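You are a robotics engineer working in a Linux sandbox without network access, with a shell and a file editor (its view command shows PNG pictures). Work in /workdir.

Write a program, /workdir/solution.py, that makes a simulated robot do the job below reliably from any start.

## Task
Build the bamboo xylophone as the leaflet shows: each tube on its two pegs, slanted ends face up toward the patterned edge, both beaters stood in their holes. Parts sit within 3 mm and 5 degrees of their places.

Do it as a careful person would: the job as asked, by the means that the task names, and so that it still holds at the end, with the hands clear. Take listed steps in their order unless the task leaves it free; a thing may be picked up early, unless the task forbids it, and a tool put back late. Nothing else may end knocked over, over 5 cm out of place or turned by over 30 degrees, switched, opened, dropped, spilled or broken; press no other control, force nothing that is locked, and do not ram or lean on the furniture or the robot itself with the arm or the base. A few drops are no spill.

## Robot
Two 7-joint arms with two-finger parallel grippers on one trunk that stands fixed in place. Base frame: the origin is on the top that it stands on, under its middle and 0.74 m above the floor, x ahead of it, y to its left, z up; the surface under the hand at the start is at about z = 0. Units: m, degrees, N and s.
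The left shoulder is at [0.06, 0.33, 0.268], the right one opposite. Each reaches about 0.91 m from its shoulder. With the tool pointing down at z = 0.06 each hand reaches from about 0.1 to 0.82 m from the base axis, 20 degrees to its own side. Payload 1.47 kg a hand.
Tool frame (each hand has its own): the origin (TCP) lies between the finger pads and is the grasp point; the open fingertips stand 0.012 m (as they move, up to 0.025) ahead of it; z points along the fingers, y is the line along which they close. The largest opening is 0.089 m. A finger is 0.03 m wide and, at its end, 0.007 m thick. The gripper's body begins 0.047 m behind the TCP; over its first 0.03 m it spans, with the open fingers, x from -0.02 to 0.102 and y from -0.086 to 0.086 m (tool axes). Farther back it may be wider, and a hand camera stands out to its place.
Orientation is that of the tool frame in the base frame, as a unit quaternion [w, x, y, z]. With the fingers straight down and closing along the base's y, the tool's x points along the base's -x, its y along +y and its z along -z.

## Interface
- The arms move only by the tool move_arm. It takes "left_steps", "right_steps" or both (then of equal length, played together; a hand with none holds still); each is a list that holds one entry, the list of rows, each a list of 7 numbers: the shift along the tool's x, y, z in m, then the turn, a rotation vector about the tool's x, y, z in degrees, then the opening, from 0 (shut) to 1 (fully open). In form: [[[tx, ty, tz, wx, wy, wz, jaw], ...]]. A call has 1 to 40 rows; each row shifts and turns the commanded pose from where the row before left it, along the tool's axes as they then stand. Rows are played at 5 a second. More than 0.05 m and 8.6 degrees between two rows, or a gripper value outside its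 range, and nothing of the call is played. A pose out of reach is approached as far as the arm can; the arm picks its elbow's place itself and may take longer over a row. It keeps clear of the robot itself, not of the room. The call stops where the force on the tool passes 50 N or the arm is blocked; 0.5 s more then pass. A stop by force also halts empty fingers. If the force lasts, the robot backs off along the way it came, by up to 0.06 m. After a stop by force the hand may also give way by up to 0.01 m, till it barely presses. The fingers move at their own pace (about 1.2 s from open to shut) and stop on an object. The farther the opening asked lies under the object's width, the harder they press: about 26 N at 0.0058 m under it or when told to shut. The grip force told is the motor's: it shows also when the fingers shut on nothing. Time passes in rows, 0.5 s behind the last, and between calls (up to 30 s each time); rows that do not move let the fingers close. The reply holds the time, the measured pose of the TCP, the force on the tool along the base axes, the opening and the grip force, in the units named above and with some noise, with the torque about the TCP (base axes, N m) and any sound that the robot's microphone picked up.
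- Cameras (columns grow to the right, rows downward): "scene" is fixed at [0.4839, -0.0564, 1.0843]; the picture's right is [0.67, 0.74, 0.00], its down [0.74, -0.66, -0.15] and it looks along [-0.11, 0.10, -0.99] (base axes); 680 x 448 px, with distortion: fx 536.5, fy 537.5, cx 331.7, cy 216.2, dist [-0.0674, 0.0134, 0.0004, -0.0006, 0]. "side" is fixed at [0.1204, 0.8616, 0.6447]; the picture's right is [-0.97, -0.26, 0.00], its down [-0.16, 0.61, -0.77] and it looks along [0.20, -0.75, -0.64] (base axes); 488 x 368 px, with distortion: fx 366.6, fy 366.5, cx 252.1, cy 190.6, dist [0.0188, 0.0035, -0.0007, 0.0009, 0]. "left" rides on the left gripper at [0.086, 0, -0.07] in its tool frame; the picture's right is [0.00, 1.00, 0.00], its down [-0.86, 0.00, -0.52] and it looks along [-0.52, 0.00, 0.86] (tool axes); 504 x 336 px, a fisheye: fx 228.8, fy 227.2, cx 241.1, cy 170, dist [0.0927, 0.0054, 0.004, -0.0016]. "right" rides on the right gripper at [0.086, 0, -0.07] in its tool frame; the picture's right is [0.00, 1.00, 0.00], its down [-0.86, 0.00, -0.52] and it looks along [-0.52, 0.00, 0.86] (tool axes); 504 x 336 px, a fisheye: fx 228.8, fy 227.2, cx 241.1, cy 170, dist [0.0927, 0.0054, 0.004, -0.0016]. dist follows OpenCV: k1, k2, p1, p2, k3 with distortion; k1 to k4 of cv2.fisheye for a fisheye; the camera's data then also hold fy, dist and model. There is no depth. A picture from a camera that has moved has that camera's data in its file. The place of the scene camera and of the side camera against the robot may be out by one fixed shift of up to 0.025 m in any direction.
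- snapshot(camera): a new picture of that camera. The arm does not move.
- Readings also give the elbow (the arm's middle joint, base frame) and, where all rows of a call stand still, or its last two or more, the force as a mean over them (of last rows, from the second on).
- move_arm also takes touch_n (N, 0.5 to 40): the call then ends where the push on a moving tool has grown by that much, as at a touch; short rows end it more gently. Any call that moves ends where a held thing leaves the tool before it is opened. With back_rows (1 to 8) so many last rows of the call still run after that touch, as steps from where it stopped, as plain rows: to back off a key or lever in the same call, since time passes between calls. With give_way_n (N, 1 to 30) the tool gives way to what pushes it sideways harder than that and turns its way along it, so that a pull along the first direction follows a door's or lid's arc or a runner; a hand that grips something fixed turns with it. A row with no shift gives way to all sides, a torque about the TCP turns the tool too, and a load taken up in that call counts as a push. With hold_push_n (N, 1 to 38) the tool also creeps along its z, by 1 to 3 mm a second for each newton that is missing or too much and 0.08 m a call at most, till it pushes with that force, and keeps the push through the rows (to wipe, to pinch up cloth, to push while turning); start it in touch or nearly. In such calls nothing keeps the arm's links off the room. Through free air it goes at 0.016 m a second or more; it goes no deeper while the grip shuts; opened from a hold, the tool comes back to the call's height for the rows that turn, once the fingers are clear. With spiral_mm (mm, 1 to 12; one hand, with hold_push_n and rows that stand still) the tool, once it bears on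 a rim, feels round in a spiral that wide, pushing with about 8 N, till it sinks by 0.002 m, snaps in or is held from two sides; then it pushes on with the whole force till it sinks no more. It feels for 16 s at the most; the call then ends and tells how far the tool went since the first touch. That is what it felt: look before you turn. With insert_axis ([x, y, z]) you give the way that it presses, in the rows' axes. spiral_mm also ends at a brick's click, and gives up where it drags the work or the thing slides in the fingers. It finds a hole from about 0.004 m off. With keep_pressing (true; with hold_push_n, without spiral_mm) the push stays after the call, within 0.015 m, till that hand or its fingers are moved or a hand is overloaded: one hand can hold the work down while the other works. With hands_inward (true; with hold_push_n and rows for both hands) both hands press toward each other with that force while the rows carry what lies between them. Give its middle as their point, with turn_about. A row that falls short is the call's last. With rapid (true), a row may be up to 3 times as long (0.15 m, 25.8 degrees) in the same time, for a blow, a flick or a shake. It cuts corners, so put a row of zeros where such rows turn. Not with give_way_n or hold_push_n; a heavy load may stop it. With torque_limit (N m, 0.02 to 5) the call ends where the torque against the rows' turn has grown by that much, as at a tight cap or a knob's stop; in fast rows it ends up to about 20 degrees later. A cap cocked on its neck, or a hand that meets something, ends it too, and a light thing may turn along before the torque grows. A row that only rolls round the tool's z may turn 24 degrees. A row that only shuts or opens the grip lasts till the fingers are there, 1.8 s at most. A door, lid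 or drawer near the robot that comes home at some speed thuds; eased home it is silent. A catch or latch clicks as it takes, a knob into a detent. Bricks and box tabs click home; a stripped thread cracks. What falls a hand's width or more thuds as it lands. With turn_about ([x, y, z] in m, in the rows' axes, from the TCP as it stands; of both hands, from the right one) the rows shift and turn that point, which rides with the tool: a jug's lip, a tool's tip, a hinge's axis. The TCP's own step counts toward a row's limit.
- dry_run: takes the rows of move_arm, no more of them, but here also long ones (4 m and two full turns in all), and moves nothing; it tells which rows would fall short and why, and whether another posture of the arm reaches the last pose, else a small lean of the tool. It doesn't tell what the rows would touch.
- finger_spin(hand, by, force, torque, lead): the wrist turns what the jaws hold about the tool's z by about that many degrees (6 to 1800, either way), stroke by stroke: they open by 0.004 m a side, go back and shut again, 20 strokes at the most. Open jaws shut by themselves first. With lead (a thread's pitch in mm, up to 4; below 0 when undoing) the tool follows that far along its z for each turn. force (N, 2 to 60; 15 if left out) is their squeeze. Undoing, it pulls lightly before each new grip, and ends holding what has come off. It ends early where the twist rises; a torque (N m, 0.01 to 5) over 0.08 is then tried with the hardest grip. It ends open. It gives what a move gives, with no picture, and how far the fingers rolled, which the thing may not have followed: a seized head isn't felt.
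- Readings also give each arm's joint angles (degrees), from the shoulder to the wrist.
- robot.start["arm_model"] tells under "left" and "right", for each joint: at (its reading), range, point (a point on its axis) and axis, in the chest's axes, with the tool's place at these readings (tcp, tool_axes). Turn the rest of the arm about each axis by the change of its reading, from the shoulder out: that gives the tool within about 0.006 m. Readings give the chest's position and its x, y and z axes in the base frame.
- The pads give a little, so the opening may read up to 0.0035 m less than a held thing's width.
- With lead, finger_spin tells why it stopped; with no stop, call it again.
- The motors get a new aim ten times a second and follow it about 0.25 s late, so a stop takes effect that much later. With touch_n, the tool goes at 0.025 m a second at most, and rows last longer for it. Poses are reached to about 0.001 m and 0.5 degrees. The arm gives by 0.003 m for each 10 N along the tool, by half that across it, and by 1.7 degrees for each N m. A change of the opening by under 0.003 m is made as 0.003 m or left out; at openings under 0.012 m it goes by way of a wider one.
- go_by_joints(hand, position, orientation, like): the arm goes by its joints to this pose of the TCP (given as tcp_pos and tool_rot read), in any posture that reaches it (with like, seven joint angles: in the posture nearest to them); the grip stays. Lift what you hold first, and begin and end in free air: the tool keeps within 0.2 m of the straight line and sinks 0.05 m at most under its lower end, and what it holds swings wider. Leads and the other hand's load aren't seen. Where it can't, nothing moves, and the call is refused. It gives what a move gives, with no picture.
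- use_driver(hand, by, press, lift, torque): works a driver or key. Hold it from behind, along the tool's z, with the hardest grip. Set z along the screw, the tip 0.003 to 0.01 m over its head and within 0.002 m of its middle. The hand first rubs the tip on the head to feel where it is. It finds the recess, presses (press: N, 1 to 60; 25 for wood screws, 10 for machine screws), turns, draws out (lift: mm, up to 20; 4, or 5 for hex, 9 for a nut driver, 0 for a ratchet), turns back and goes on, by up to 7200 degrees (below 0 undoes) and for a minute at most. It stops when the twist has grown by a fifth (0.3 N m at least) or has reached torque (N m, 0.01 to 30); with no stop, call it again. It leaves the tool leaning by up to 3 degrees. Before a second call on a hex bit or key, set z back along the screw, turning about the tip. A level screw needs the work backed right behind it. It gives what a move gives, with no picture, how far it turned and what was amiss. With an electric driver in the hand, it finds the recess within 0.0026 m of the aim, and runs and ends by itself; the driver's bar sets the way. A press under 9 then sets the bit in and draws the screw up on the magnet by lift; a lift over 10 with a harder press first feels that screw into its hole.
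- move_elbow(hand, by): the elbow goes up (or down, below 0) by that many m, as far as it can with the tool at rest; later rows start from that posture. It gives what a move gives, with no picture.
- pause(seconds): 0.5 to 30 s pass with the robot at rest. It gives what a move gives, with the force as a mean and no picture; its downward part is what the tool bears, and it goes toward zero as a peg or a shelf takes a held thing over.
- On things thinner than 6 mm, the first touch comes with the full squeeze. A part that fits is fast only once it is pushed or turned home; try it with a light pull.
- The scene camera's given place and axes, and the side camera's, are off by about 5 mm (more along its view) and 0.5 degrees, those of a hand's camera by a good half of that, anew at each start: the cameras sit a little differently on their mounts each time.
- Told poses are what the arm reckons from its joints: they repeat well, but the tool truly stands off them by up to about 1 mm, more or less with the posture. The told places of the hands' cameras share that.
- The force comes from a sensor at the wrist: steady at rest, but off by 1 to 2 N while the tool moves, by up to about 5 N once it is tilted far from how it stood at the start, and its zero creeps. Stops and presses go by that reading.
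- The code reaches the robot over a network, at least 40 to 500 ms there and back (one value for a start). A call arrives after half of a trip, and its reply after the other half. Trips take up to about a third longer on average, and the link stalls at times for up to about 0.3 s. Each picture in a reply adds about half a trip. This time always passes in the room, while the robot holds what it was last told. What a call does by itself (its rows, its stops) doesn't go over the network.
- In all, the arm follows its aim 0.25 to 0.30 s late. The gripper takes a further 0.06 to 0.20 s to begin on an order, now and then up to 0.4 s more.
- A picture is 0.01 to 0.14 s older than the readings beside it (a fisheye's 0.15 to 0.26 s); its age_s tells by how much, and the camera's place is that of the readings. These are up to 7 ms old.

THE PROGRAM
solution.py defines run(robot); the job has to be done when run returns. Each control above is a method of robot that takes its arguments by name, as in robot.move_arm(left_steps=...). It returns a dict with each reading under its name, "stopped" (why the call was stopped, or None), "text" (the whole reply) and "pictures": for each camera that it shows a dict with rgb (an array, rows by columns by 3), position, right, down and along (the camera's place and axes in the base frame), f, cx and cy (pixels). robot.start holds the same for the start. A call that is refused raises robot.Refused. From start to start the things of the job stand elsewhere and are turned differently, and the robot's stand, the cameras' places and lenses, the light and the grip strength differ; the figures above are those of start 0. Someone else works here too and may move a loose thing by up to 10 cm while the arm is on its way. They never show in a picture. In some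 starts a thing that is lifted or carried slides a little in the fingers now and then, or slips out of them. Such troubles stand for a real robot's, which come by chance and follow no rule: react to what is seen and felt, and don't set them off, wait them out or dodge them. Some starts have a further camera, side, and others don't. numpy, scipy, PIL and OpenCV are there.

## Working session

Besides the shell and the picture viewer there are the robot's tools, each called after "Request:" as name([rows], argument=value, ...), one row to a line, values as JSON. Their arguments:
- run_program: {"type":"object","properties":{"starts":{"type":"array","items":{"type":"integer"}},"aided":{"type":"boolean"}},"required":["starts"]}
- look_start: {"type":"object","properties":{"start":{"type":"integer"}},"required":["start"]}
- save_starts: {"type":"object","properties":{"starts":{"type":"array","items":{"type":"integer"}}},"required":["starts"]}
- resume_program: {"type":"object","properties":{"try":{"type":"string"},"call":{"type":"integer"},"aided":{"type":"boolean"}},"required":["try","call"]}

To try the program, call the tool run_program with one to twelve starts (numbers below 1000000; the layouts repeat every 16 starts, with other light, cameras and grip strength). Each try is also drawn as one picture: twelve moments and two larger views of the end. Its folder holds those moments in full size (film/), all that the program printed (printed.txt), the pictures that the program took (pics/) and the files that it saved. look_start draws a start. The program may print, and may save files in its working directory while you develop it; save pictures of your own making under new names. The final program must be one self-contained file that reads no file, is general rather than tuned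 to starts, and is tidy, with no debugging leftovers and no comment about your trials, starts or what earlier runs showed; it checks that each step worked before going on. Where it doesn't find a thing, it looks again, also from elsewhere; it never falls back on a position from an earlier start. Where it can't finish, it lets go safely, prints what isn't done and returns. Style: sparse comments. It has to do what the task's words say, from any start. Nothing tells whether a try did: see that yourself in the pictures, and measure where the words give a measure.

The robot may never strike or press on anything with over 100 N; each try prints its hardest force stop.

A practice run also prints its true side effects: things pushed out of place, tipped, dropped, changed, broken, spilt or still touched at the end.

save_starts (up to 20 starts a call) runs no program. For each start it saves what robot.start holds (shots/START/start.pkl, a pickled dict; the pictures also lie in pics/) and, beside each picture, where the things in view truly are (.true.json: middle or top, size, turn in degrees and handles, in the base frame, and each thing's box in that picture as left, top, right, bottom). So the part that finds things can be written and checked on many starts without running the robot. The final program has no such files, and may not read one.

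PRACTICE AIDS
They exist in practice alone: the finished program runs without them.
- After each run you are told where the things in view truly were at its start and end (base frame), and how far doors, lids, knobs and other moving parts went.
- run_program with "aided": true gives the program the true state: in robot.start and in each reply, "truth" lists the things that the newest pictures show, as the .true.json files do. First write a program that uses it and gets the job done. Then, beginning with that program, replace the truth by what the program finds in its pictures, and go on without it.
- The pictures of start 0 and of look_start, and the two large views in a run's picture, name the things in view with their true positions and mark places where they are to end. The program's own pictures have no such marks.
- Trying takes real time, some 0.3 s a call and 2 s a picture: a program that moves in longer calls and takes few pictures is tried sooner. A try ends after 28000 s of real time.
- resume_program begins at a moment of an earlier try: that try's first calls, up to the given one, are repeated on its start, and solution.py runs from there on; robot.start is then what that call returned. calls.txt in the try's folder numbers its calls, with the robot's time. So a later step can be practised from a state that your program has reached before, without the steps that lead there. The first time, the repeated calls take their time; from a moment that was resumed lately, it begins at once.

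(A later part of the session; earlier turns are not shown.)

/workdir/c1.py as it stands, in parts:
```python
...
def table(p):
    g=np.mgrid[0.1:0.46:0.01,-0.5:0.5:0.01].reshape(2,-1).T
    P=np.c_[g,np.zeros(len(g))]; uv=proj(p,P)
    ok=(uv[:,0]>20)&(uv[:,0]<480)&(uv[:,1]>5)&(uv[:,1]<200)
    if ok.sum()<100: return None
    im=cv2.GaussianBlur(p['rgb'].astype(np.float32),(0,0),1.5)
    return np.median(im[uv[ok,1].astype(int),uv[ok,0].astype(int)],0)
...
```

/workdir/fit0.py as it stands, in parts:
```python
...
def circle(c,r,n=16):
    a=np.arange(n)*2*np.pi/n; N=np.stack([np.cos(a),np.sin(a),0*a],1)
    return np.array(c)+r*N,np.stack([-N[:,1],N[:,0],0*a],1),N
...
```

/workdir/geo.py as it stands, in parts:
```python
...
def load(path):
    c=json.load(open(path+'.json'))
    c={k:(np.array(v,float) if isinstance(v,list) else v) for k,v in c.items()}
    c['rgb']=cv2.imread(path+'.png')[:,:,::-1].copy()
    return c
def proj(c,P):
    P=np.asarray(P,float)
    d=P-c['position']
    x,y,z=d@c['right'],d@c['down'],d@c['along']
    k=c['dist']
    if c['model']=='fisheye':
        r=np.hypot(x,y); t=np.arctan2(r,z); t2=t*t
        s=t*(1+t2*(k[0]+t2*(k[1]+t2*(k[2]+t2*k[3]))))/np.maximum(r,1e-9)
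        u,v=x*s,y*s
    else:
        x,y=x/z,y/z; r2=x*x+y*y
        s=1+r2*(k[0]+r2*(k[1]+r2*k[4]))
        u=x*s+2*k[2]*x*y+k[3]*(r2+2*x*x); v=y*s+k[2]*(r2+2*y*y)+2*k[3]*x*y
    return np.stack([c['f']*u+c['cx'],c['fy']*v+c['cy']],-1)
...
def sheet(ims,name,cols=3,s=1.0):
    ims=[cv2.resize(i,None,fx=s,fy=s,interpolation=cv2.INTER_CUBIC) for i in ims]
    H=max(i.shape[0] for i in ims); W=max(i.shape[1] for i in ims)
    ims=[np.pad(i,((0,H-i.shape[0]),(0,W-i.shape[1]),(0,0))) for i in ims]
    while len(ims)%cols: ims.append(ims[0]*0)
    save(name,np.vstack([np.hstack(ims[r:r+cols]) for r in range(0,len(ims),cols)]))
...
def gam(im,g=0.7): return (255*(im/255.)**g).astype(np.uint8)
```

View /workdir/v/z.png

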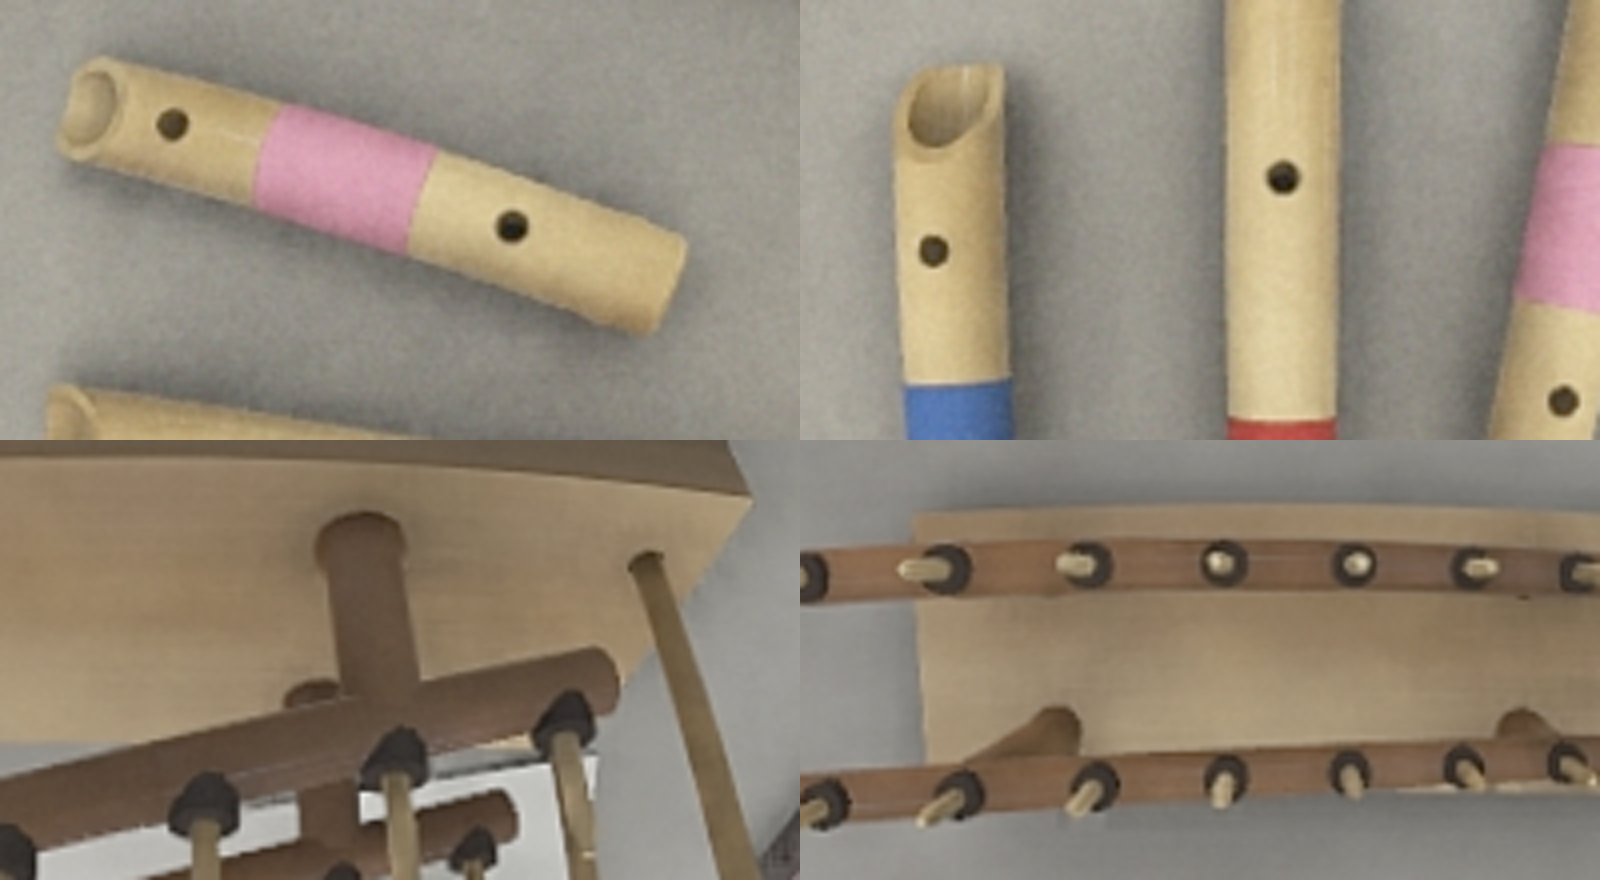

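View /workdir/v/all.png

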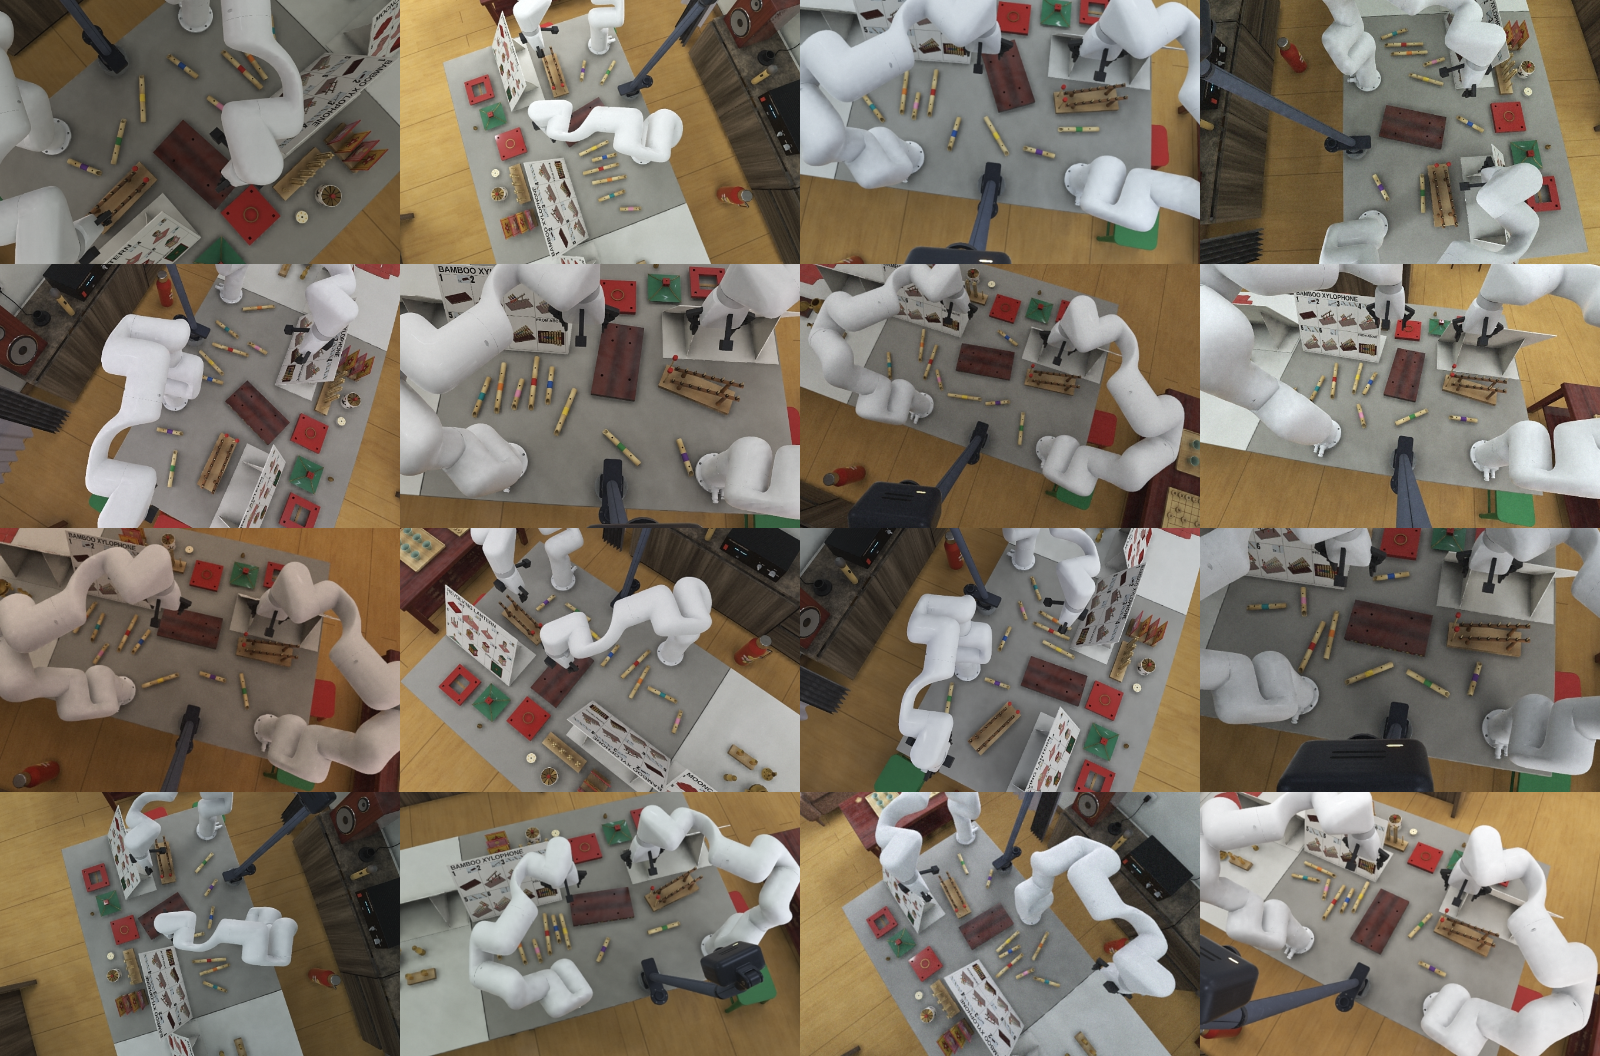

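```bash
cd /workdir
cat > p1_geom.py <<'E'
"""Builds the bamboo xylophone: two trestles, eight tubes and two beaters, guided by the hand cameras."""
from itertools import product

import cv2
import numpy as np
from numpy.linalg import inv, norm
from scipy.spatial import cKDTree
from scipy.spatial.transform import Rotation

# Lengths are in m and angles in degrees; a pose is a 4 x 4 matrix.
X, Y, Z = np.eye(3)


def unit(v):
    return v / np.maximum(norm(v, axis=-1, keepdims=True), 1e-12)


def dot(a, b):
    return (a * b).sum(-1)


def shift(v):
    pose = np.eye(4)
    pose[:3, 3] = v
    return pose


def turn(vector):
    pose = np.eye(4)
    pose[:3, :3] = Rotation.from_rotvec(vector, degrees=True).as_matrix()
    return pose


def frame(origin, x, z):
    z = unit(z)
    y = unit(np.cross(z, x))
    pose = shift(origin)
    pose[:3, :3] = np.c_[np.cross(y, z), y, z]
    return pose


def apply(pose, points):
    return np.asarray(points) @ pose[:3, :3].T + pose[:3, 3]


def rotvec(pose):
    return Rotation.from_matrix(pose[:3, :3]).as_rotvec(degrees=True)


def heading(pose):
    """The turn about the vertical, read from the x axis or, if that stands upright, from the y axis."""
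    if abs(pose[2, 0]) < 0.9:
        return np.degrees(np.arctan2(pose[1, 0], pose[0, 0]))
    return np.degrees(np.arctan2(-pose[0, 1], pose[1, 1]))


def tilt(pose):
    return np.degrees(np.arccos(np.clip(pose[2, 2], -1, 1)))


def wrap(angle):
    return (angle + 180) % 360 - 180


def gap(a, b):
    return norm(a[:3, 3] - b[:3, 3]), norm(rotvec(inv(a) @ b))


def grid(*axes):
    return np.stack(np.meshgrid(*axes, indexing='ij'), -1).reshape(-1, len(axes)).astype(float)


def between(a, b, step):
    count = max(int(np.ceil(norm(np.subtract(b, a)) / step)), 1)
    return np.array(a) + (np.arange(count)[:, None] + 0.5) / count * np.subtract(b, a)


def downward(position, yaw, pitch=0):
    """A tool pose with the fingers down and the camera on the side that yaw points away from."""
    return shift(position) @ turn(Z * yaw) @ turn(Y * (180 - pitch))


# ---------------------------------------------------------------- the parts

# Against the table's grey: log brightness, log red / green, log green / blue, and their spreads.
COLOURS = {
    'pink': (0.24, 0.34, -0.21, 0.35, 0.13, 0.11), 'purple': (-0.30, 0.34, -0.69, 0.4, 0.14, 0.17),
    'blue': (-0.34, -0.42, -0.58, 0.4, 0.16, 0.16), 'teal': (-0.32, -0.76, -0.08, 0.4, 0.22, 0.12),
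    'green': (-0.39, -0.57, 0.43, 0.4, 0.18, 0.16), 'yellow': (0.09, 0.09, 0.80, 0.35, 0.11, 0.17),
    'orange': (-0.21, 0.48, 0.56, 0.35, 0.11, 0.14), 'red': (-0.50, 0.97, 0.03, 0.4, 0.2, 0.12),
    'bamboo': (0.05, 0.10, 0.27, 0.28, 0.08, 0.09), 'rail': (-0.48, 0.23, 0.22, 0.22, 0.09, 0.08),
    'board': (-0.62, 0.28, -0.01, 0.28, 0.16, 0.07), 'dark': (-1.25, 0.04, 0.05, 0.35, 0.1, 0.12),
    'grey': (-0.05, 0.0, 0.0, 0.35, 0.06, 0.06)}
NAMES = list(COLOURS)
PALETTE = np.array(list(COLOURS.values()))

TUBE_RADIUS = 0.009
BOARD_TOP = 0.018
LEG_HOLES = [[(-0.06955, side * 0.03135), (0.06955, side * 0.04778)] for side in (1, -1)]
BEATER_HOLES = [(-0.127, 0.025), (-0.127, -0.025)]
PEG_X = (np.arange(8) - 3.5) * 0.028
PEG_TIP = 0.077 + 0.008 * np.arange(8)
CUSHION = 0.0555 + 0.008 * np.arange(8)
RAIL = 0.0765
TRESTLE_FOOT = 0.006
BEATER_FOOT, BEATER_HEAD = 0.004, 0.115


class Shape:
    """A part's model: outlines to fit, coloured spots to search for, and balls to keep clear of."""

    def __init__(self, centre):
        self.centre = np.array(centre, float)
        self.rods, self.marks, self.spots, self.balls = np.zeros((0, 8)), np.zeros((0, 17)), np.zeros((0, 5)), np.zeros((0, 4))
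        self.rests = [np.eye(4)]

    def add(self, table, *columns):
        count = len(columns[0])
        columns = [np.broadcast_to(c, (count, 3) if np.ndim(c) else (count, 1)) for c in columns]
        setattr(self, table, np.vstack([getattr(self, table), np.hstack(columns)]))

    def spot(self, points, colour, weight):
        self.add('spots', np.reshape(points, (-1, 3)), NAMES.index(colour), weight / (np.size(points) / 3))

    def mark(self, points, along, out, colour, face, other=0 * Z, group=0):
        """An edge with the colour inside it. It shows where just one of its two faces does."""
        self.add('marks', points, along, out, face, other, NAMES.index(colour), group)

    def rod(self, a, b, radius, colour):
        self.add('rods', [a], b, radius, NAMES.index(colour))
        self.add('balls', between(a, b, max(radius, 0.006)), radius)

    def rim(self, centre, axis, radius, colour, kind, count=16, group=0):
        angle = (np.arange(count)[:, None] + 0.5) * 2 * np.pi / count
        side = unit(np.cross(axis, Y))
        radial = np.cos(angle) * side + np.sin(angle) * np.cross(axis, side)
        out, face, other = {'hole': (radial, axis, 0 * Z), 'paint': (axis, radial, 0 * Z),
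                            'end': (axis + radial, axis, radial)}[kind]
        self.mark(centre + radius * radial, np.cross(axis, radial), out, colour, face, other, group)

    def slab(self, half_x, half_y, colour):
        for out, along, far, half in ((X, Y, half_x, half_y), (Y, X, half_y, half_x)):
            for side in (1, -1):
                middle = side * far * out + BOARD_TOP * Z
                edge = between(middle - (half - 0.005) * along, middle + (half - 0.005) * along, 0.008)
                self.mark(edge, along, side * out, colour, Z, side * out)
                self.spot(edge[::3] - side * 0.007 * out, colour, 0.15)
                self.spot(edge[::3] + side * 0.022 * out, colour, -0.2)
        self.spot(grid(np.linspace(-0.7, 0.7, 5) * half_x, [-half_y / 2, 0, half_y / 2], [BOARD_TOP]), colour, 0.4)
        self.add('balls', grid(*[np.linspace(0.008 - h, h - 0.008, int(h / 0.007)) for h in (half_x, half_y)], [0.009]), 0.009)


def board_shape():
    shape = Shape(BOARD_TOP * Z)
    shape.slab(0.14, 0.075, 'board')
    for hole, radius in zip(LEG_HOLES[0] + LEG_HOLES[1] + BEATER_HOLES, [0.0046] * 4 + [0.0037] * 2):
        shape.rim(np.r_[hole, BOARD_TOP], Z, radius, 'dark', 'hole', group=1)
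    shape.seed = 'board', BOARD_TOP * Z, 0.02
    return shape


def stand_shape():
    shape = Shape(BOARD_TOP * Z)
    shape.slab(0.125, 0.0425, 'bamboo')
    shape.seed = 'bamboo', BOARD_TOP * Z, 0.015
    return shape


def trestle_shape():
    """x runs from the low end to the high one; z = 0 is the table when the trestle is seated."""
    shape = Shape(RAIL * Z)
    slope = X + Z * 8 / 28
    ends = RAIL * Z - 0.107 * slope, RAIL * Z + 0.107 * slope
    shape.rod(*ends, 0.006, 'rail')
    for end, side in zip(ends, (-1, 1)):
        shape.rim(end, unit(side * slope), 0.006, 'rail', 'end', 12)
    for x in (-0.07, 0.07):
        shape.rod((x, 0, BOARD_TOP + 0.004), RAIL * Z + x * slope - 0.006 * Z, 0.006, 'rail')
        shape.add('balls', [(x, 0, TRESTLE_FOOT + 0.004), (x, 0, BOARD_TOP)], 0.004)
        shape.spot(between((x, 0, 0.025), RAIL * Z + x * slope, 0.02), 'rail', 0.05)
    for x, top, tip in zip(PEG_X, CUSHION, PEG_TIP):
        shape.rod((x, 0, top + 0.001), (x, 0, tip - 0.003), 0.002, 'bamboo')
        shape.rim(np.array([x, 0, top]), Z, 0.005, 'dark', 'end', 16, group=1)
        shape.spot([x, 0, top - 0.002], 'dark', 0.03)
        shape.spot([x, 0, tip - 0.008], 'bamboo', 0.02)
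    middle = between(*ends, 0.01)
    shape.spot(middle, 'rail', 0.7)
    shape.spot(np.vstack([middle[::2] + 0.014 * Y, middle[::2] - 0.014 * Y]), 'rail', -0.5)
    shape.spot([ends[0] - 0.012 * slope, ends[1] + 0.012 * slope], 'rail', -0.1)
    shape.seed = 'rail', RAIL * Z, 0.006
    return shape


def beater_shape():
    shape = Shape(BEATER_HEAD * Z)
    shape.rod(BEATER_FOOT * Z, (BEATER_HEAD - 0.007) * Z, 0.00275, 'bamboo')
    shape.rod((BEATER_HEAD - 0.006) * Z, (BEATER_HEAD + 0.006) * Z, 0.008, 'red')
    for side in (1, -1):
        shape.rim((BEATER_HEAD + side * 0.007) * Z, side * Z, 0.008, 'red', 'end', 24, group=1)
    shape.rim(BEATER_FOOT * Z, -Z, 0.00275, 'bamboo', 'end', 12, group=2)
    shape.spot(grid([-0.003, 0.003], [-0.003, 0.003], [BEATER_HEAD]), 'red', 0.8)
    shape.spot(grid([-0.015, 0.015], [-0.015, 0.015], [BEATER_HEAD]), 'red', -1)
    shape.spot(between(0.025 * Z, 0.095 * Z, 0.012), 'bamboo', 0.2)
    shape.seed = 'red', BEATER_HEAD * Z, 0.003
    return shape


def tube_shape(index):
    """x points to the slanted end and z to the side that its cut faces."""
    shape = Shape(0 * Z)
    colour, r, band = NAMES[index], TUBE_RADIUS, 0.013
    half = shape.half = 0.055 + 0.006 * index
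    shape.holes = np.array([X, -X]) * (0.0281 + 0.00328 * index)
    shape.rod(-half * X, -band * X, r, 'bamboo')
    shape.rod(-band * X, band * X, r, colour)
    shape.rod(band * X, (half - 0.016) * X, r, 'bamboo')
    shape.add('balls', [(half - 0.008) * X], r)
    for side in (1, -1):
        shape.rim(side * band * X, side * X, r, colour, 'paint', 24)
    shape.rim(-half * X, -X, r, 'bamboo', 'end', 24, group=2)

    angle = (np.arange(16) + 0.5) * np.pi / 8
    c, s = np.cos(angle), np.sin(angle)
    for hole, side in product(shape.holes, (1, -1)):
        z = side * np.sqrt(r ** 2 - (0.0026 * s) ** 2)
        shape.mark(hole + np.c_[0.0026 * c, 0.0026 * s, z], np.c_[-s, c, 0 * c], np.c_[c, s, 0 * c], 'dark', side * Z, group=1)

    angle = (np.arange(32) + 0.5) * np.pi / 16
    radial = np.c_[0 * angle, np.cos(angle), np.sin(angle)]
    cut = np.where(radial[:, 2:] > -0.5, unit(X + 1.2 * Z), X)
    edge = r * radial + X * (half - 1.2 * r * np.maximum(radial[:, 2:] + 0.5, 0))
    shape.mark(edge, np.cross(cut, radial), cut + radial, 'bamboo', cut, radial, group=2)

    body = np.vstack([between(side * 0.018 * X, side * (half - 0.012) * X, 0.012) for side in (1, -1)])
    shape.spot(np.outer([-0.009, -0.003, 0.003, 0.009], X), colour, 0.6)
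    shape.spot(body, 'bamboo', 0.4)
    shape.spot(grid([-0.02, 0.02], [0], [0]), colour, -0.3)
    shape.spot(grid([0], [-0.017, 0.017], [0]), colour, -0.3)
    shape.spot(np.vstack([body[::2] + 0.016 * Y, body[::2] - 0.016 * Y]), 'bamboo', -0.2)
    shape.rests = [shift(r * Z)]
    shape.seed = colour, 0 * Z, 0.004
    return shape


E
cat > p2_vision.py <<'E'
# ---------------------------------------------------------------- seeing

def segment_gap(a, b, c, d):
    """Least distances between the segments a-b and c-d, and where on a-b (0 to 1) they lie."""
    u, v, w = b - a, d - c, a - c
    uu, vv, uv, uw, vw = dot(u, u), dot(v, v), dot(u, v), dot(u, w), dot(v, w)
    s = np.clip((uv * vw - vv * uw) / np.maximum(uu * vv - uv ** 2, 1e-14), 0, 1)
    t = np.clip((uv * s + vw) / vv, 0, 1)
    s = np.clip((uv * t - uw) / uu, 0, 1)
    return norm(w + s[..., None] * u - t[..., None] * v, axis=-1), s


def fingertip(opening):
    """How far the fingertips stand ahead of the TCP."""
    return np.interp(opening, [0, 0.018, 0.03, 0.05, 0.07, 0.089], [0.0244, 0.0253, 0.0248, 0.0227, 0.0185, 0.012])


def finger_boxes(opening):
    """Fingers and their links in the tool frame, as rows of low and high corner."""
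    inner, tip = opening / 2, fingertip(opening)
    boxes = np.array([[[-0.015, inner, tip - 0.009], [0.015, inner + 0.007, tip]],
                      [[-0.015, inner, tip - 0.041], [0.015, inner + 0.0135, tip - 0.009]],
                      [[-0.013, inner, tip - 0.055], [0.013, inner + 0.03, tip - 0.041]],
                      [[-0.013, 0.008, -0.08], [0.013, min(inner + 0.052, 0.088), tip - 0.055]]])
    return np.vstack([boxes, np.sort(boxes * (1, -1, 1), axis=1)])


def tones(rgb):
    level = np.log((np.maximum(rgb, 0) + 0.08) / 1.08)
    return np.stack([level.mean(-1), level[..., 0] - level[..., 1], level[..., 1] - level[..., 2]], -1)


def misfit(tone, colour):
    return (((tone - PALETTE[colour, :3]) / PALETTE[colour, 3:]) ** 2).sum(-1)


class View:
    """One picture of a hand camera, white balanced on the table."""

    def __init__(self, picture, tool, opening, mount):
        self.lens = {key: np.array(picture[key], float) for key in ('f', 'fy', 'cx', 'cy', 'dist')}
        self.told = frame(picture['position'], picture['right'], np.array(picture['along']))
        self.tool, self.opening = tool, opening
        self.remount(mount)
        self.rgb = cv2.GaussianBlur(np.asarray(picture['rgb'], np.float32), (0, 0), 0.6)
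        self.rgb /= self.white()
        self.odds = None

    def remount(self, mount):
        self.camera = self.told @ mount
        self.eye = self.camera[:3, 3]

    def white(self):
        points = grid(np.arange(0.05, 0.5, 0.01), np.arange(-0.6, 0.6, 0.01), [0])
        seen = self.read(self.rgb, points[self.open_to(points)])
        if len(seen) < 50:
            seen = self.rgb[:200:4, ::4].reshape(-1, 3)
        tone = tones(seen / np.percentile(seen, 75))
        seen = seen[(norm(tone[:, 1:], axis=1) < 0.22) & (tone[:, 0] > -0.7)]
        for width in (0.2, 0.1):
            if len(seen) < 20:
                return np.median(self.rgb, (0, 1))
            white = np.median(seen, 0)
            seen = seen[norm(tones(seen / white) * (0.4, 1, 1), axis=1) < width]
        return white

    def project(self, points):
        x, y, z = np.moveaxis((points - self.eye) @ self.camera[:3, :3], -1, 0)
        r = np.hypot(x, y)
        angle = np.arctan2(r, z)
        scale = angle * np.polyval(np.r_[self.lens['dist'][::-1], 1], np.minimum(angle, 1.4) ** 2) / np.maximum(r, 1e-9)
        return self.lens['f'] * scale * x + self.lens['cx'], self.lens['fy'] * scale * y + self.lens['cy']

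    def read(self, image, points):
        u, v = self.project(points)
        u, v = np.clip(u, 0, image.shape[1] - 1.001), np.clip(v, 0, image.shape[0] - 1.001)
        i, j = v.astype(int), u.astype(int)
        a, b = (v - i)[..., None], (u - j)[..., None]
        return (image[i, j] * (1 - b) + image[i, j + 1] * b) * (1 - a) + (image[i + 1, j] * (1 - b) + image[i + 1, j + 1] * b) * a

    def open_to(self, points):
        """Which points lie in the picture and are not behind the fingers."""
        u, v = self.project(points)
        if not hasattr(self, 'mask'):
            self.mask = np.zeros(self.rgb.shape[:2], np.uint8)
            self.mask[4:-16, 4:-4] = 1
            rows, columns = np.indices(self.mask.shape)
            self.mask[np.hypot(columns - self.lens['cx'], rows - self.lens['cy']) > 1.15 * self.lens['f']] = 0
            for box in finger_boxes(self.opening):
                corners = grid(*box.T)
                edges = np.vstack([corners + t * (corners[k] - corners) for k in range(8) for t in (0, 0.25, 0.5)])
                hull = cv2.convexHull(np.int32(np.c_[self.project(apply(self.tool, edges))].round()))
                cv2.fillConvexPoly(self.mask, hull, 0)
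                cv2.polylines(self.mask, [hull], True, 0, 5)
        height, width = self.mask.shape
        return self.mask[np.clip(v, 0, height - 1).astype(int), np.clip(u, 0, width - 1).astype(int)] > 0

    def colours(self):
        """For each pixel, how likely each colour is."""
        if self.odds is None:
            tone = tones(self.rgb)
            odds = np.stack([np.exp(-0.5 * misfit(tone, k)) for k in range(len(NAMES))], -1)
            self.odds = np.float32(odds / (odds.sum(-1, keepdims=True) + 0.004))
        return self.odds

    def outline(self, shape, pose, others):
        """Points on the edges that a part shows, with the direction across each, its colour and its group."""
        eye = apply(inv(pose), self.eye)
        point, along, out, face, other = np.split(shape.marks[:, :15], 5, axis=1)
        sight = unit(eye - point)
        shown = (dot(face, sight) > np.where(other.any(1), 0, 0.3)) != (dot(other, sight) > 0)
        rows = [np.c_[point, along, out, shape.marks[:, 15:]][shown]]
        for rod in shape.rods:
            axis, radius = unit(rod[3:6] - rod[:3]), rod[6]
            middle = between(rod[:3], rod[3:6], 0.004)
            across = eye - rod[:3] - dot(eye - rod[:3], axis) * axis
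            if norm(across) > 0.2 * norm(eye - middle.mean(0)):
                lean = radius / norm(across)
                for side in (1, -1):
                    out = side * np.cross(axis, unit(across)) * np.sqrt(max(1 - lean ** 2, 0)) + lean * unit(across)
                    rows.append(np.c_[middle + radius * out, np.tile(np.r_[axis, out, rod[7], 0], (len(middle), 1))])
        rows = np.vstack(rows)
        point, along, out = apply(pose, rows[:, :3]), rows[:, 3:6] @ pose[:3, :3].T, rows[:, 6:9] @ pose[:3, :3].T
        sight = unit(self.eye - point)
        across = np.cross(along, sight)
        shown = self.open_to(point) & (norm(across, axis=1) > 0.3 * norm(along, axis=1))
        rods = np.vstack([placed_rods(shape, pose), others])
        if len(rods):
            near = point + 0.012 * sight
            distance, _ = segment_gap(near[:, None], self.eye, rods[:, :3], rods[:, 3:6])
            margin = np.where(np.arange(len(rods)) < len(shape.rods), -0.0015, 0.001)
            shown &= (distance > rods[:, 6] + margin).all(1)
        across = unit(across) * np.sign(dot(across, out))[:, None]
        return point[shown], across[shown], rows[shown, 9].astype(int), rows[shown, 10].astype(int)

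    def edges(self, point, across, colour, reach):
        """How many pixels outward the edge of that colour lies from each point (NaN if there is none)."""
        pixel = norm(point - self.eye, axis=1) / self.lens['f']
        steps = np.arange(-reach - 2, reach + 2.1, 0.5)
        rgb = self.read(self.rgb, point[:, None] + steps[:, None] * (pixel[:, None] * across)[:, None])
        mix = rgb @ np.array([[0.1, 1, 0], [0.2, -1, 1], [0.05, 0, -1]])
        slope = norm(mix[:, 6:-2] - mix[:, 2:-6], axis=-1)
        wrong = np.sqrt(misfit(tones(rgb), colour[:, None]))
        inside, outside = np.minimum(wrong[:, :-8], wrong[:, 1:-7]), np.maximum(wrong[:, 8:], wrong[:, 7:-1])
        worth = np.sqrt(slope) * np.clip(outside - inside, 0, 1.5) / (1 + (inside / 2.5) ** 4) / (1 + (steps[4:-4] / reach) ** 2)
        peak = (slope[:, 1:-1] >= slope[:, :-2]) & (slope[:, 1:-1] > slope[:, 2:]) & (slope[:, 1:-1] > 0.025)
        rows, best = np.arange(len(point)), np.argmax(worth[:, 1:-1] * peak, 1) + 1
        a, b, c = slope[rows, best - 1], slope[rows, best], slope[rows, best + 1]
        offset = steps[best + 4] + 0.25 * (a - c) / np.minimum(a - 2 * b + c, -1e-9)
        return np.where(peak[rows, best - 1] & (worth[rows, best] > 0.04), offset, np.nan), pixel


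NO_RODS = np.zeros((0, 8))


def placed_rods(shape, pose):
    return np.c_[apply(pose, shape.rods[:, :3]), apply(pose, shape.rods[:, 3:6]), shape.rods[:, 6:]]


def solve(slopes, offsets, spreads, start):
    """Robust least squares for a step; each unknown already lies `start` from where it is expected."""
    step = np.zeros(len(spreads))
    for width in (4, 2, 1, 0.6, 0.6):
        weight = 1 / (1 + ((offsets - slopes @ step) / width) ** 2) ** 2 / 0.5 ** 2
        step = np.linalg.solve(slopes.T @ (slopes * weight[:, None]) + np.diag(1 / spreads ** 2),
                               slopes.T @ (weight * offsets) - start / spreads ** 2)
    return step, offsets - slopes @ step


def measure(view, shape, pose, others, reach):
    """Edge offsets, how they change with the part's pose (about its centre) and with each colour's bias, and groups."""
    point, across, colour, group = view.outline(shape, pose, others)
    offset, pixel = view.edges(point, across, colour, reach)
    local, across = apply(inv(pose), point) - shape.centre, across @ pose[:3, :3]
    slopes = np.c_[across, np.radians(np.cross(local, across))] / pixel[:, None]
    return offset, slopes, np.eye(len(NAMES))[colour], group


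def nudged(shape, pose, step):
    return pose @ shift(shape.centre + step[:3]) @ turn(step[3:6]) @ shift(-shape.centre)


def fit(shape, pose, views, spreads, others=NO_RODS, reaches=(5, 3, 2, 2)):
    """The pose at which the part's edges meet those in the pictures, and the share found of each group of edges."""
    spreads = np.r_[np.array(spreads[:3]) / 1000, spreads[3:], [0.2] * len(NAMES)]
    moved = np.zeros(len(spreads))
    for reach in reaches:
        offset, slopes, biases, group = map(np.concatenate, zip(*[measure(v, shape, pose, others, reach) for v in views]))
        found = ~np.isnan(offset)
        step, rest = solve(np.c_[slopes, biases][found], offset[found], spreads, moved)
        moved[:6] += step[:6]
        pose = nudged(shape, pose, step)
    found[found] = abs(rest) < 0.9
    return pose, np.array([found[group == g].sum() / ((group == g).sum() + 3) for g in range(3)])


def likeness(shape, poses, views):
    """How well the colours in the pictures agree with the part at each of these poses."""
    points = shape.spots[:, :3] @ poses[:, :3, :3].transpose(0, 2, 1) + poses[:, None, :3, 3]
    colour, weight = shape.spots[:, 3].astype(int), shape.spots[:, 4]
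    total, count = np.zeros(points.shape[:2]), np.full(points.shape[:2], 1e-3)
    for view in views:
        near = view.open_to(points[:, ::5]).any(1)
        u, v = view.project(points[near])
        odds = view.colours()
        i, j = np.clip(v + 0.5, 0, odds.shape[0] - 1).astype(int), np.clip(u + 0.5, 0, odds.shape[1] - 1).astype(int)
        sure = view.mask[i, j] / dot(points[near] - view.eye, points[near] - view.eye) ** 2
        total[near] += sure * odds[i, j, colour]
        count[near] += sure
    return total / count @ weight


def search(shape, views, area, rests=None, keep=6):
    """The likeliest places of a part within an area (low and high corner), best first, with their scores."""
    colour, anchor, step = shape.seed
    poses = []
    for rest in shape.rests if rests is None else rests:
        seeds = grid(*[np.arange(low, high, step) for low, high in np.transpose(area)], [apply(rest, anchor)[2]])
        votes = np.max([view.read(view.colours()[..., [NAMES.index(colour)]], seeds)[:, 0] * view.open_to(seeds) for view in views], 0)
        seeds = seeds[votes > 0.4]
        base = shift(-apply(rest, anchor)) @ rest
        turns = np.array([turn(Z * yaw) @ base for yaw in range(0, 360, 10)])
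        batch = np.tile(turns, (len(seeds), 1, 1))
        batch[:, :3, 3] += np.repeat(seeds, len(turns), 0)
        poses.append(batch)
    poses = np.concatenate(poses)
    scores = np.concatenate([[]] + [likeness(shape, poses[k:k + 4000], views) for k in range(0, len(poses), 4000)])
    found = []
    while len(found) < keep and scores.max(initial=0) > 0.1:
        pose = poses[np.argmax(scores)]
        scores[norm(poses[:, :3, 3] - pose[:3, 3], axis=1) < 0.025] = 0
        for size in (1, 0.5, 0.5, 0.25):
            middle = apply(pose, anchor)
            trials = np.array([shift(middle + size * step * np.array([x, y, 0])) @ turn(Z * size * 6 * yaw) @ shift(-middle) @ pose
                               for x, y, yaw in product((0, 1, -1), repeat=3)])
            score = likeness(shape, trials, views)
            pose = trials[np.argmax(score)]
        found.append((score.max(), pose))
    return sorted(found, key=lambda item: -item[0])


E
cat > dv.py <<'E'
import pickle, numpy as np, cv2
exec(open('p1_geom.py').read()); exec(open('p2_vision.py').read())
from geo import save, sheet, gam
np.set_printoptions(precision=2,suppress=True,linewidth=170)
def mkview(p,mount=np.eye(4)):
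    h=p['name']; T=shift(p['pose'][h][0]); T[:3,:3]=p['pose'][h][1]
    return View(p,T,p['width'][h],mount)
def show(pose): return np.r_[pose[:3,3]*1000,Rotation.from_matrix(pose[:3,:3]).as_euler('ZYX',degrees=True)]
def draw(v,items,s=3,others=NO_RODS,crop=True,mask=False):
    im=gam(np.clip(v.rgb*130,0,255).astype(np.uint8))
    if mask: im=(im*(0.6+0.4*v.mask[...,None])).astype(np.uint8)
    im=cv2.resize(im,None,fx=s,fy=s,interpolation=cv2.INTER_CUBIC); U=[]
    for sh,pose in items:
        P,N,C,G=v.outline(sh,pose,others)
        if not len(P): continue
        off,px=v.edges(P,N,C,2)
        u,w=v.project(P); u=(u+.5)*s-.5; w=(w+.5)*s-.5; U.append(np.c_[u,w])
        for a,b,o in zip(u,w,off):
            cv2.circle(im,(int(round(a)),int(round(b))),1,(255,0,0) if np.isnan(o) else (0,255,0) if abs(o)<0.9 else (0,0,255),-1)
    if crop and U:
        U=np.vstack(U); a=np.maximum(U.min(0)-25,0).astype(int); b=(U.max(0)+25).astype(int); im=im[a[1]:b[1],a[0]:b[0]]
    return np.ascontiguousarray(im)
E
cat > e1.py <<'E'
from dv import *
import time
L=pickle.load(open('runs/003_start5/log.pkl','rb'))
x=np.load('fix5r.npy'); mount=shift(x[:3]/1000)@turn(x[3:6])
ims=[]
for k in (20,22,24):
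    v=mkview(L[k]); items=[]
    for i in (0,2,7):
        sh=tube_shape(i); t=time.time()
        F=search(sh,[v],[(0.1,0.0),(0.45,0.6)])
        out=[]
        for fl in (0,180):
            pose,q=fit(sh,F[0][1]@turn(Z*fl),[v],(5,5,3,8,1,5)); out.append((q,pose))
        print(k,i,np.array([f[0] for f in F]),out[0][0],out[1][0],round(time.time()-t,2))
        q,pose=max(out,key=lambda o:o[0].sum()); print('    ',show(pose)); items.append((sh,pose))
    ims.append(draw(v,items))
sheet(ims,'o',cols=2)
E
python3 e1.py
```

```text
20 0 [0.98] [0.94 0.89 0.4 ] [0.96 0.89 0.81] 0.19
     [288.77 327.38   9.42 171.34  -0.01  -0.09]
20 2 [0.99] [0.24 0.23 0.14] [0.24 0.23 0.22] 0.03
     [326.79 216.08   9.68 178.6    1.08 -24.48]
20 7 [0.99 0.39 0.39 0.38] [0.96 0.69 0.17] [0.96 0.57 0.8 ] 0.04
     [333.38 276.9   10.42 179.78  -0.38   0.76]
22 0 [0.98] [0.94 0.91 0.84] [0.9  0.91 0.24] 0.12
     [290.26 328.28  10.04 171.23   0.8   -0.  ]
22 2 [0.99] [0.94 0.23 0.18] [0.96 0.26 0.86] 0.02
     [327.56 220.62   8.04 178.83   0.56  -0.01]
22 7 [0.99 0.4  0.12] [0.19 0.14 0.  ] [0.19 0.09 0.19] 0.03
     [ 334.94  273.52    9.95 -179.46   -0.06    8.56]
24 0 [0.98] [0.94 0.91 0.79] [0.93 0.91 0.24] 0.1
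     [290.23 328.21  10.53 171.25   0.75  -0.25]
24 2 [0.99] [0.94 0.06 0.25] [0.96 0.09 0.86] 0.03
     [327.56 220.68   8.75 178.81   0.37  -2.65]
24 7 [0.99 0.45] [0.17 0.   0.1 ] [0.31 0.17 0.57] 0.03
     [ 334.95  274.83   10.03 -178.16   -0.66    8.28]
```

View /workdir/v/o.png

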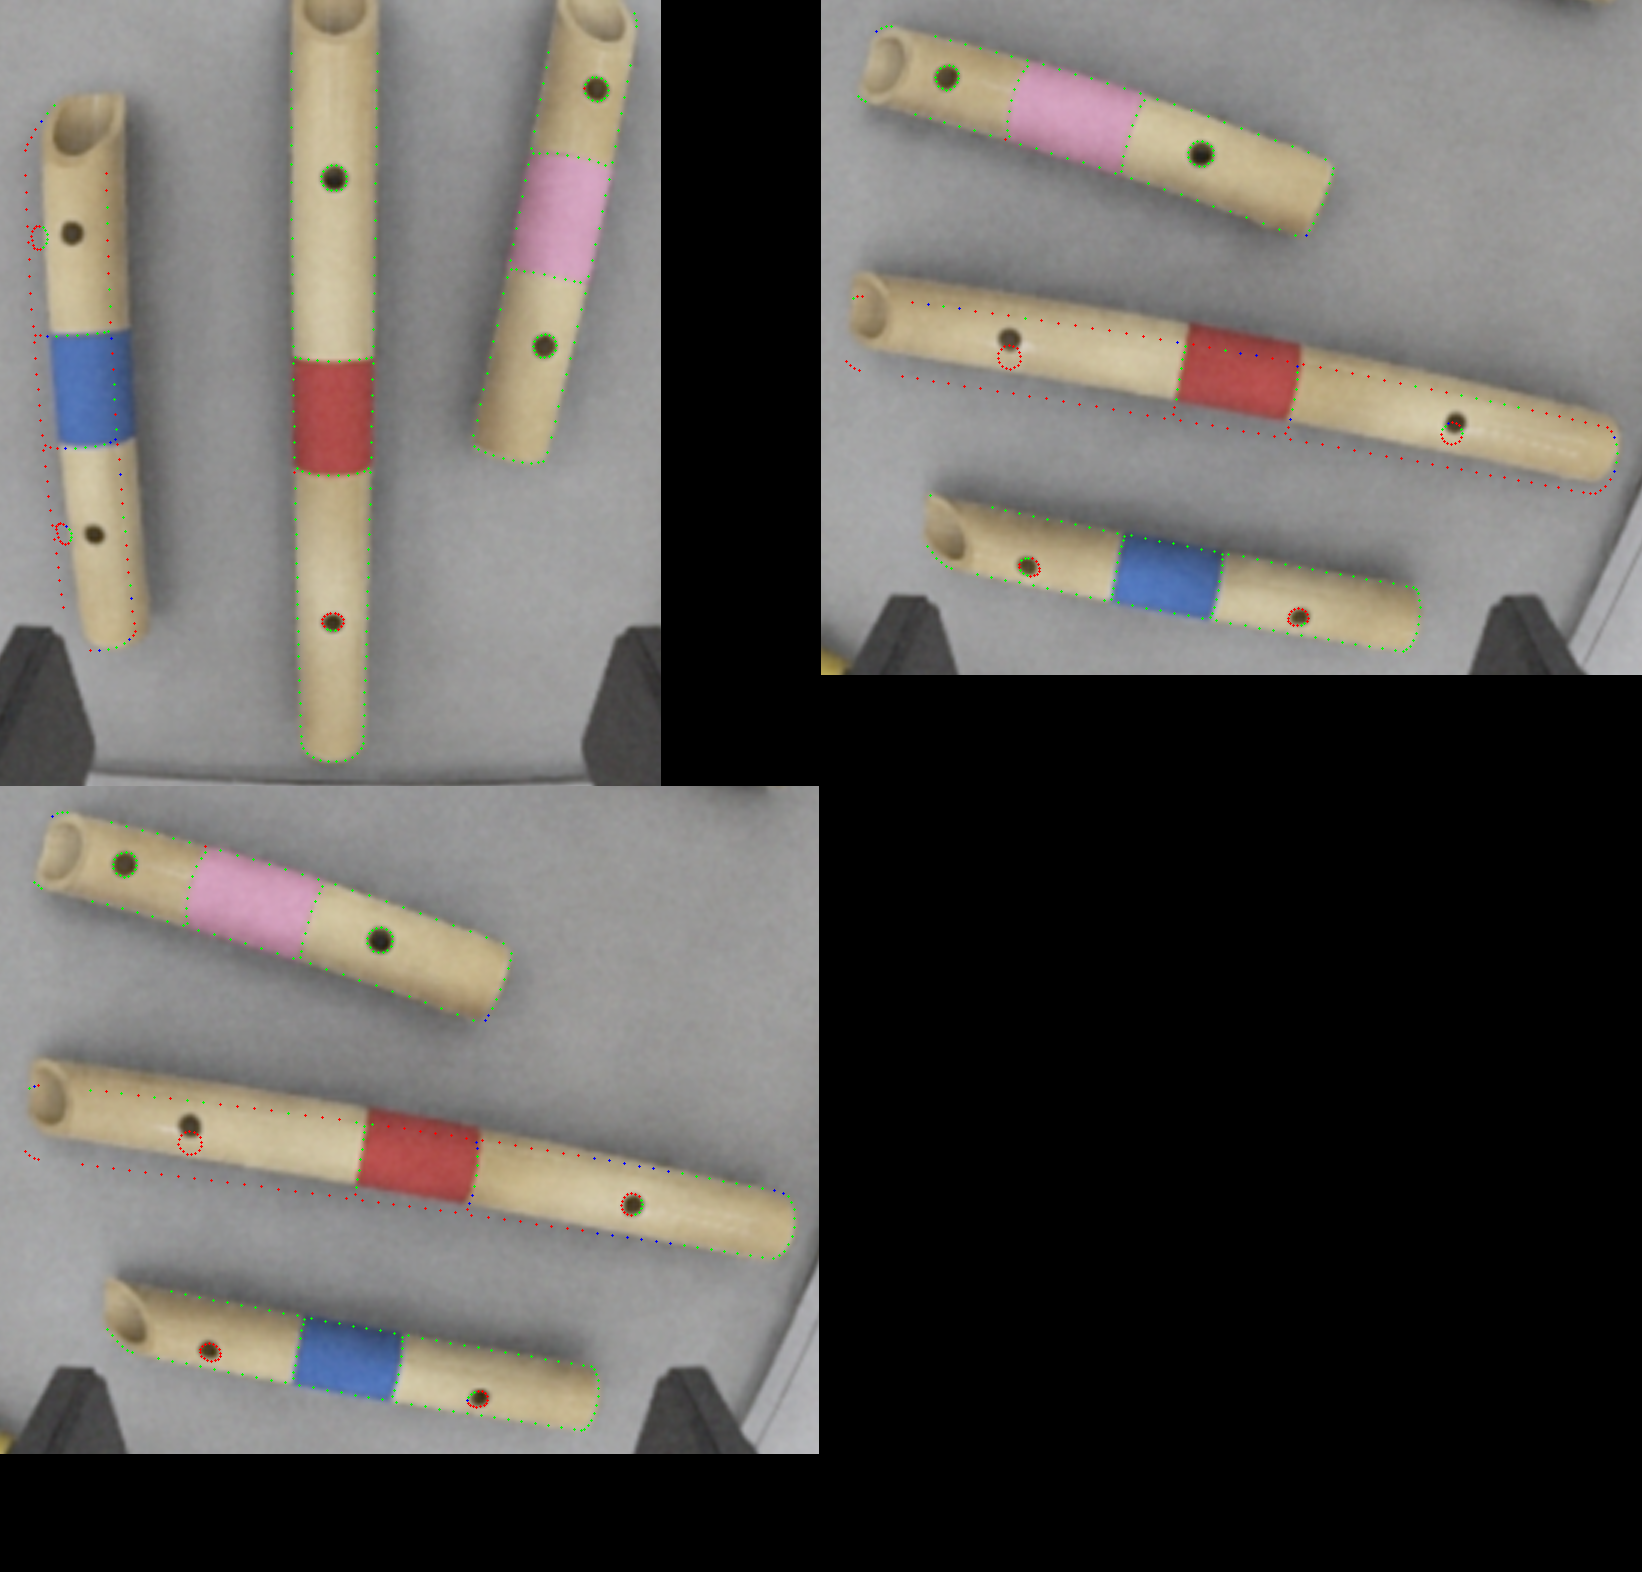

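```bash
cd /workdir; python3 - <<'E'
import re
s=open('p1_geom.py').read()
s=s.replace("""'grey': (-0.05, 0.0, 0.0, 0.35, 0.06, 0.06)}""","""'grey': (-0.05, 0.0, 0.0, 0.35, 0.06, 0.06), 'hole': (-1.7, 0.1, 0.15, 0.55, 0.5, 0.5)}""")
s=s.replace("Z, radius, 'dark', 'hole', group=1)","Z, radius, 'hole', 'hole', group=1)")
s=s.replace("np.c_[c, s, 0 * c], 'dark', side * Z","np.c_[c, s, 0 * c], 'hole', side * Z")
s=s.replace("""    shape.mark(edge, np.cross(cut, radial), cut + radial, 'bamboo', cut, radial, group=2)
""","""    shape.mark(edge, np.cross(cut, radial), cut + radial, 'bamboo', cut, radial, group=2)
    upper = radial[:, 2] > 0
    bore = 0.0068 * radial + X * (half - 1.2 * (0.0068 * radial[:, 2:] + 0.5 * r))
    shape.mark(bore[upper], np.cross(cut, radial)[upper], (radial - 1.2 * X * radial[:, 2:])[upper], 'hole', cut[upper], group=2)
""")
s=s.replace("""    shape.spot(np.outer([-0.009, -0.003, 0.003, 0.009], X), colour, 0.6)
    shape.spot(body, 'bamboo', 0.4)
    shape.spot(grid([-0.02, 0.02], [0], [0]), colour, -0.3)
    shape.spot(grid([0], [-0.017, 0.017], [0]), colour, -0.3)
    shape.spot(np.vstack([body[::2] + 0.016 * Y, body[::2] - 0.016 * Y]), 'bamboo', -0.2)
""","""    shape.spot(grid([-0.009, 0, 0.009], [-0.005, 0.005], [0.003]), colour, 0.5)
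    shape.spot(np.vstack([body + 0.005 * Y, body - 0.005 * Y]), 'bamboo', 0.5)
    shape.spot(grid([-0.019, 0.019], [0], [0.003]), colour, -0.3)
    shape.spot(grid([0], [-0.014, 0.014], [0]), colour, -0.3)
    shape.spot(np.vstack([body + 0.014 * Y, body - 0.014 * Y]), 'bamboo', -0.3)
""")
open('p1_geom.py','w').write(s)
s=open('p2_vision.py').read()
s=s.replace("for k in range(len(NAMES))], -1)","for k in range(NAMES.index('hole'))], -1)")
s=s.replace("reaches=(5, 3, 2, 2)","reaches=(9, 5, 3, 2, 2)")
open('p2_vision.py','w').write(s)
E
python3 e1.py
```

```text
20 0 [0.97] [0.96 0.91 0.59] [0.94 0.91 0.15] 0.18
     [288.79 327.37   9.39 171.3    0.19   0.04]
20 2 [0.98] [0.94 0.91 0.11] [0.96 0.91 0.63] 0.04
     [326.39 220.42   9.72 178.24  -0.13   0.39]
20 7 [0.98 0.21 0.16 0.15] [0.96 0.91 0.17] [0.96 0.4  0.9 ] 0.06
     [334.26 276.91   7.5  179.79   0.75   0.34]
22 0 [0.97] [0.9  0.91 0.14] [0.94 0.91 0.54] 0.12
     [290.27 328.28   9.99 171.21   0.95   0.02]
22 2 [0.98] [0.96 0.91 0.53] [0.94 0.91 0.11] 0.04
     [327.45 221.28   9.24 178.47  -0.05   1.2 ]
22 7 [0.98 0.21] [0.95 0.91 0.16] [0.97 0.91 0.54] 0.05
     [334.84 277.98   9.5  179.73  -0.25  -0.39]
24 0 [0.97] [0.93 0.91 0.14] [0.96 0.91 0.54] 0.12
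     [290.24 328.19  10.45 171.25   1.06  -0.13]
24 2 [0.98] [0.94 0.91 0.11] [0.96 0.91 0.55] 0.03
     [327.5  220.99   9.23 178.67   0.26   0.78]
24 7 [0.98 0.22] [0.95 0.91 0.1 ] [0.97 0.63 0.78] 0.04
     [334.99 277.62   8.63 179.87   0.27   0.68]
```

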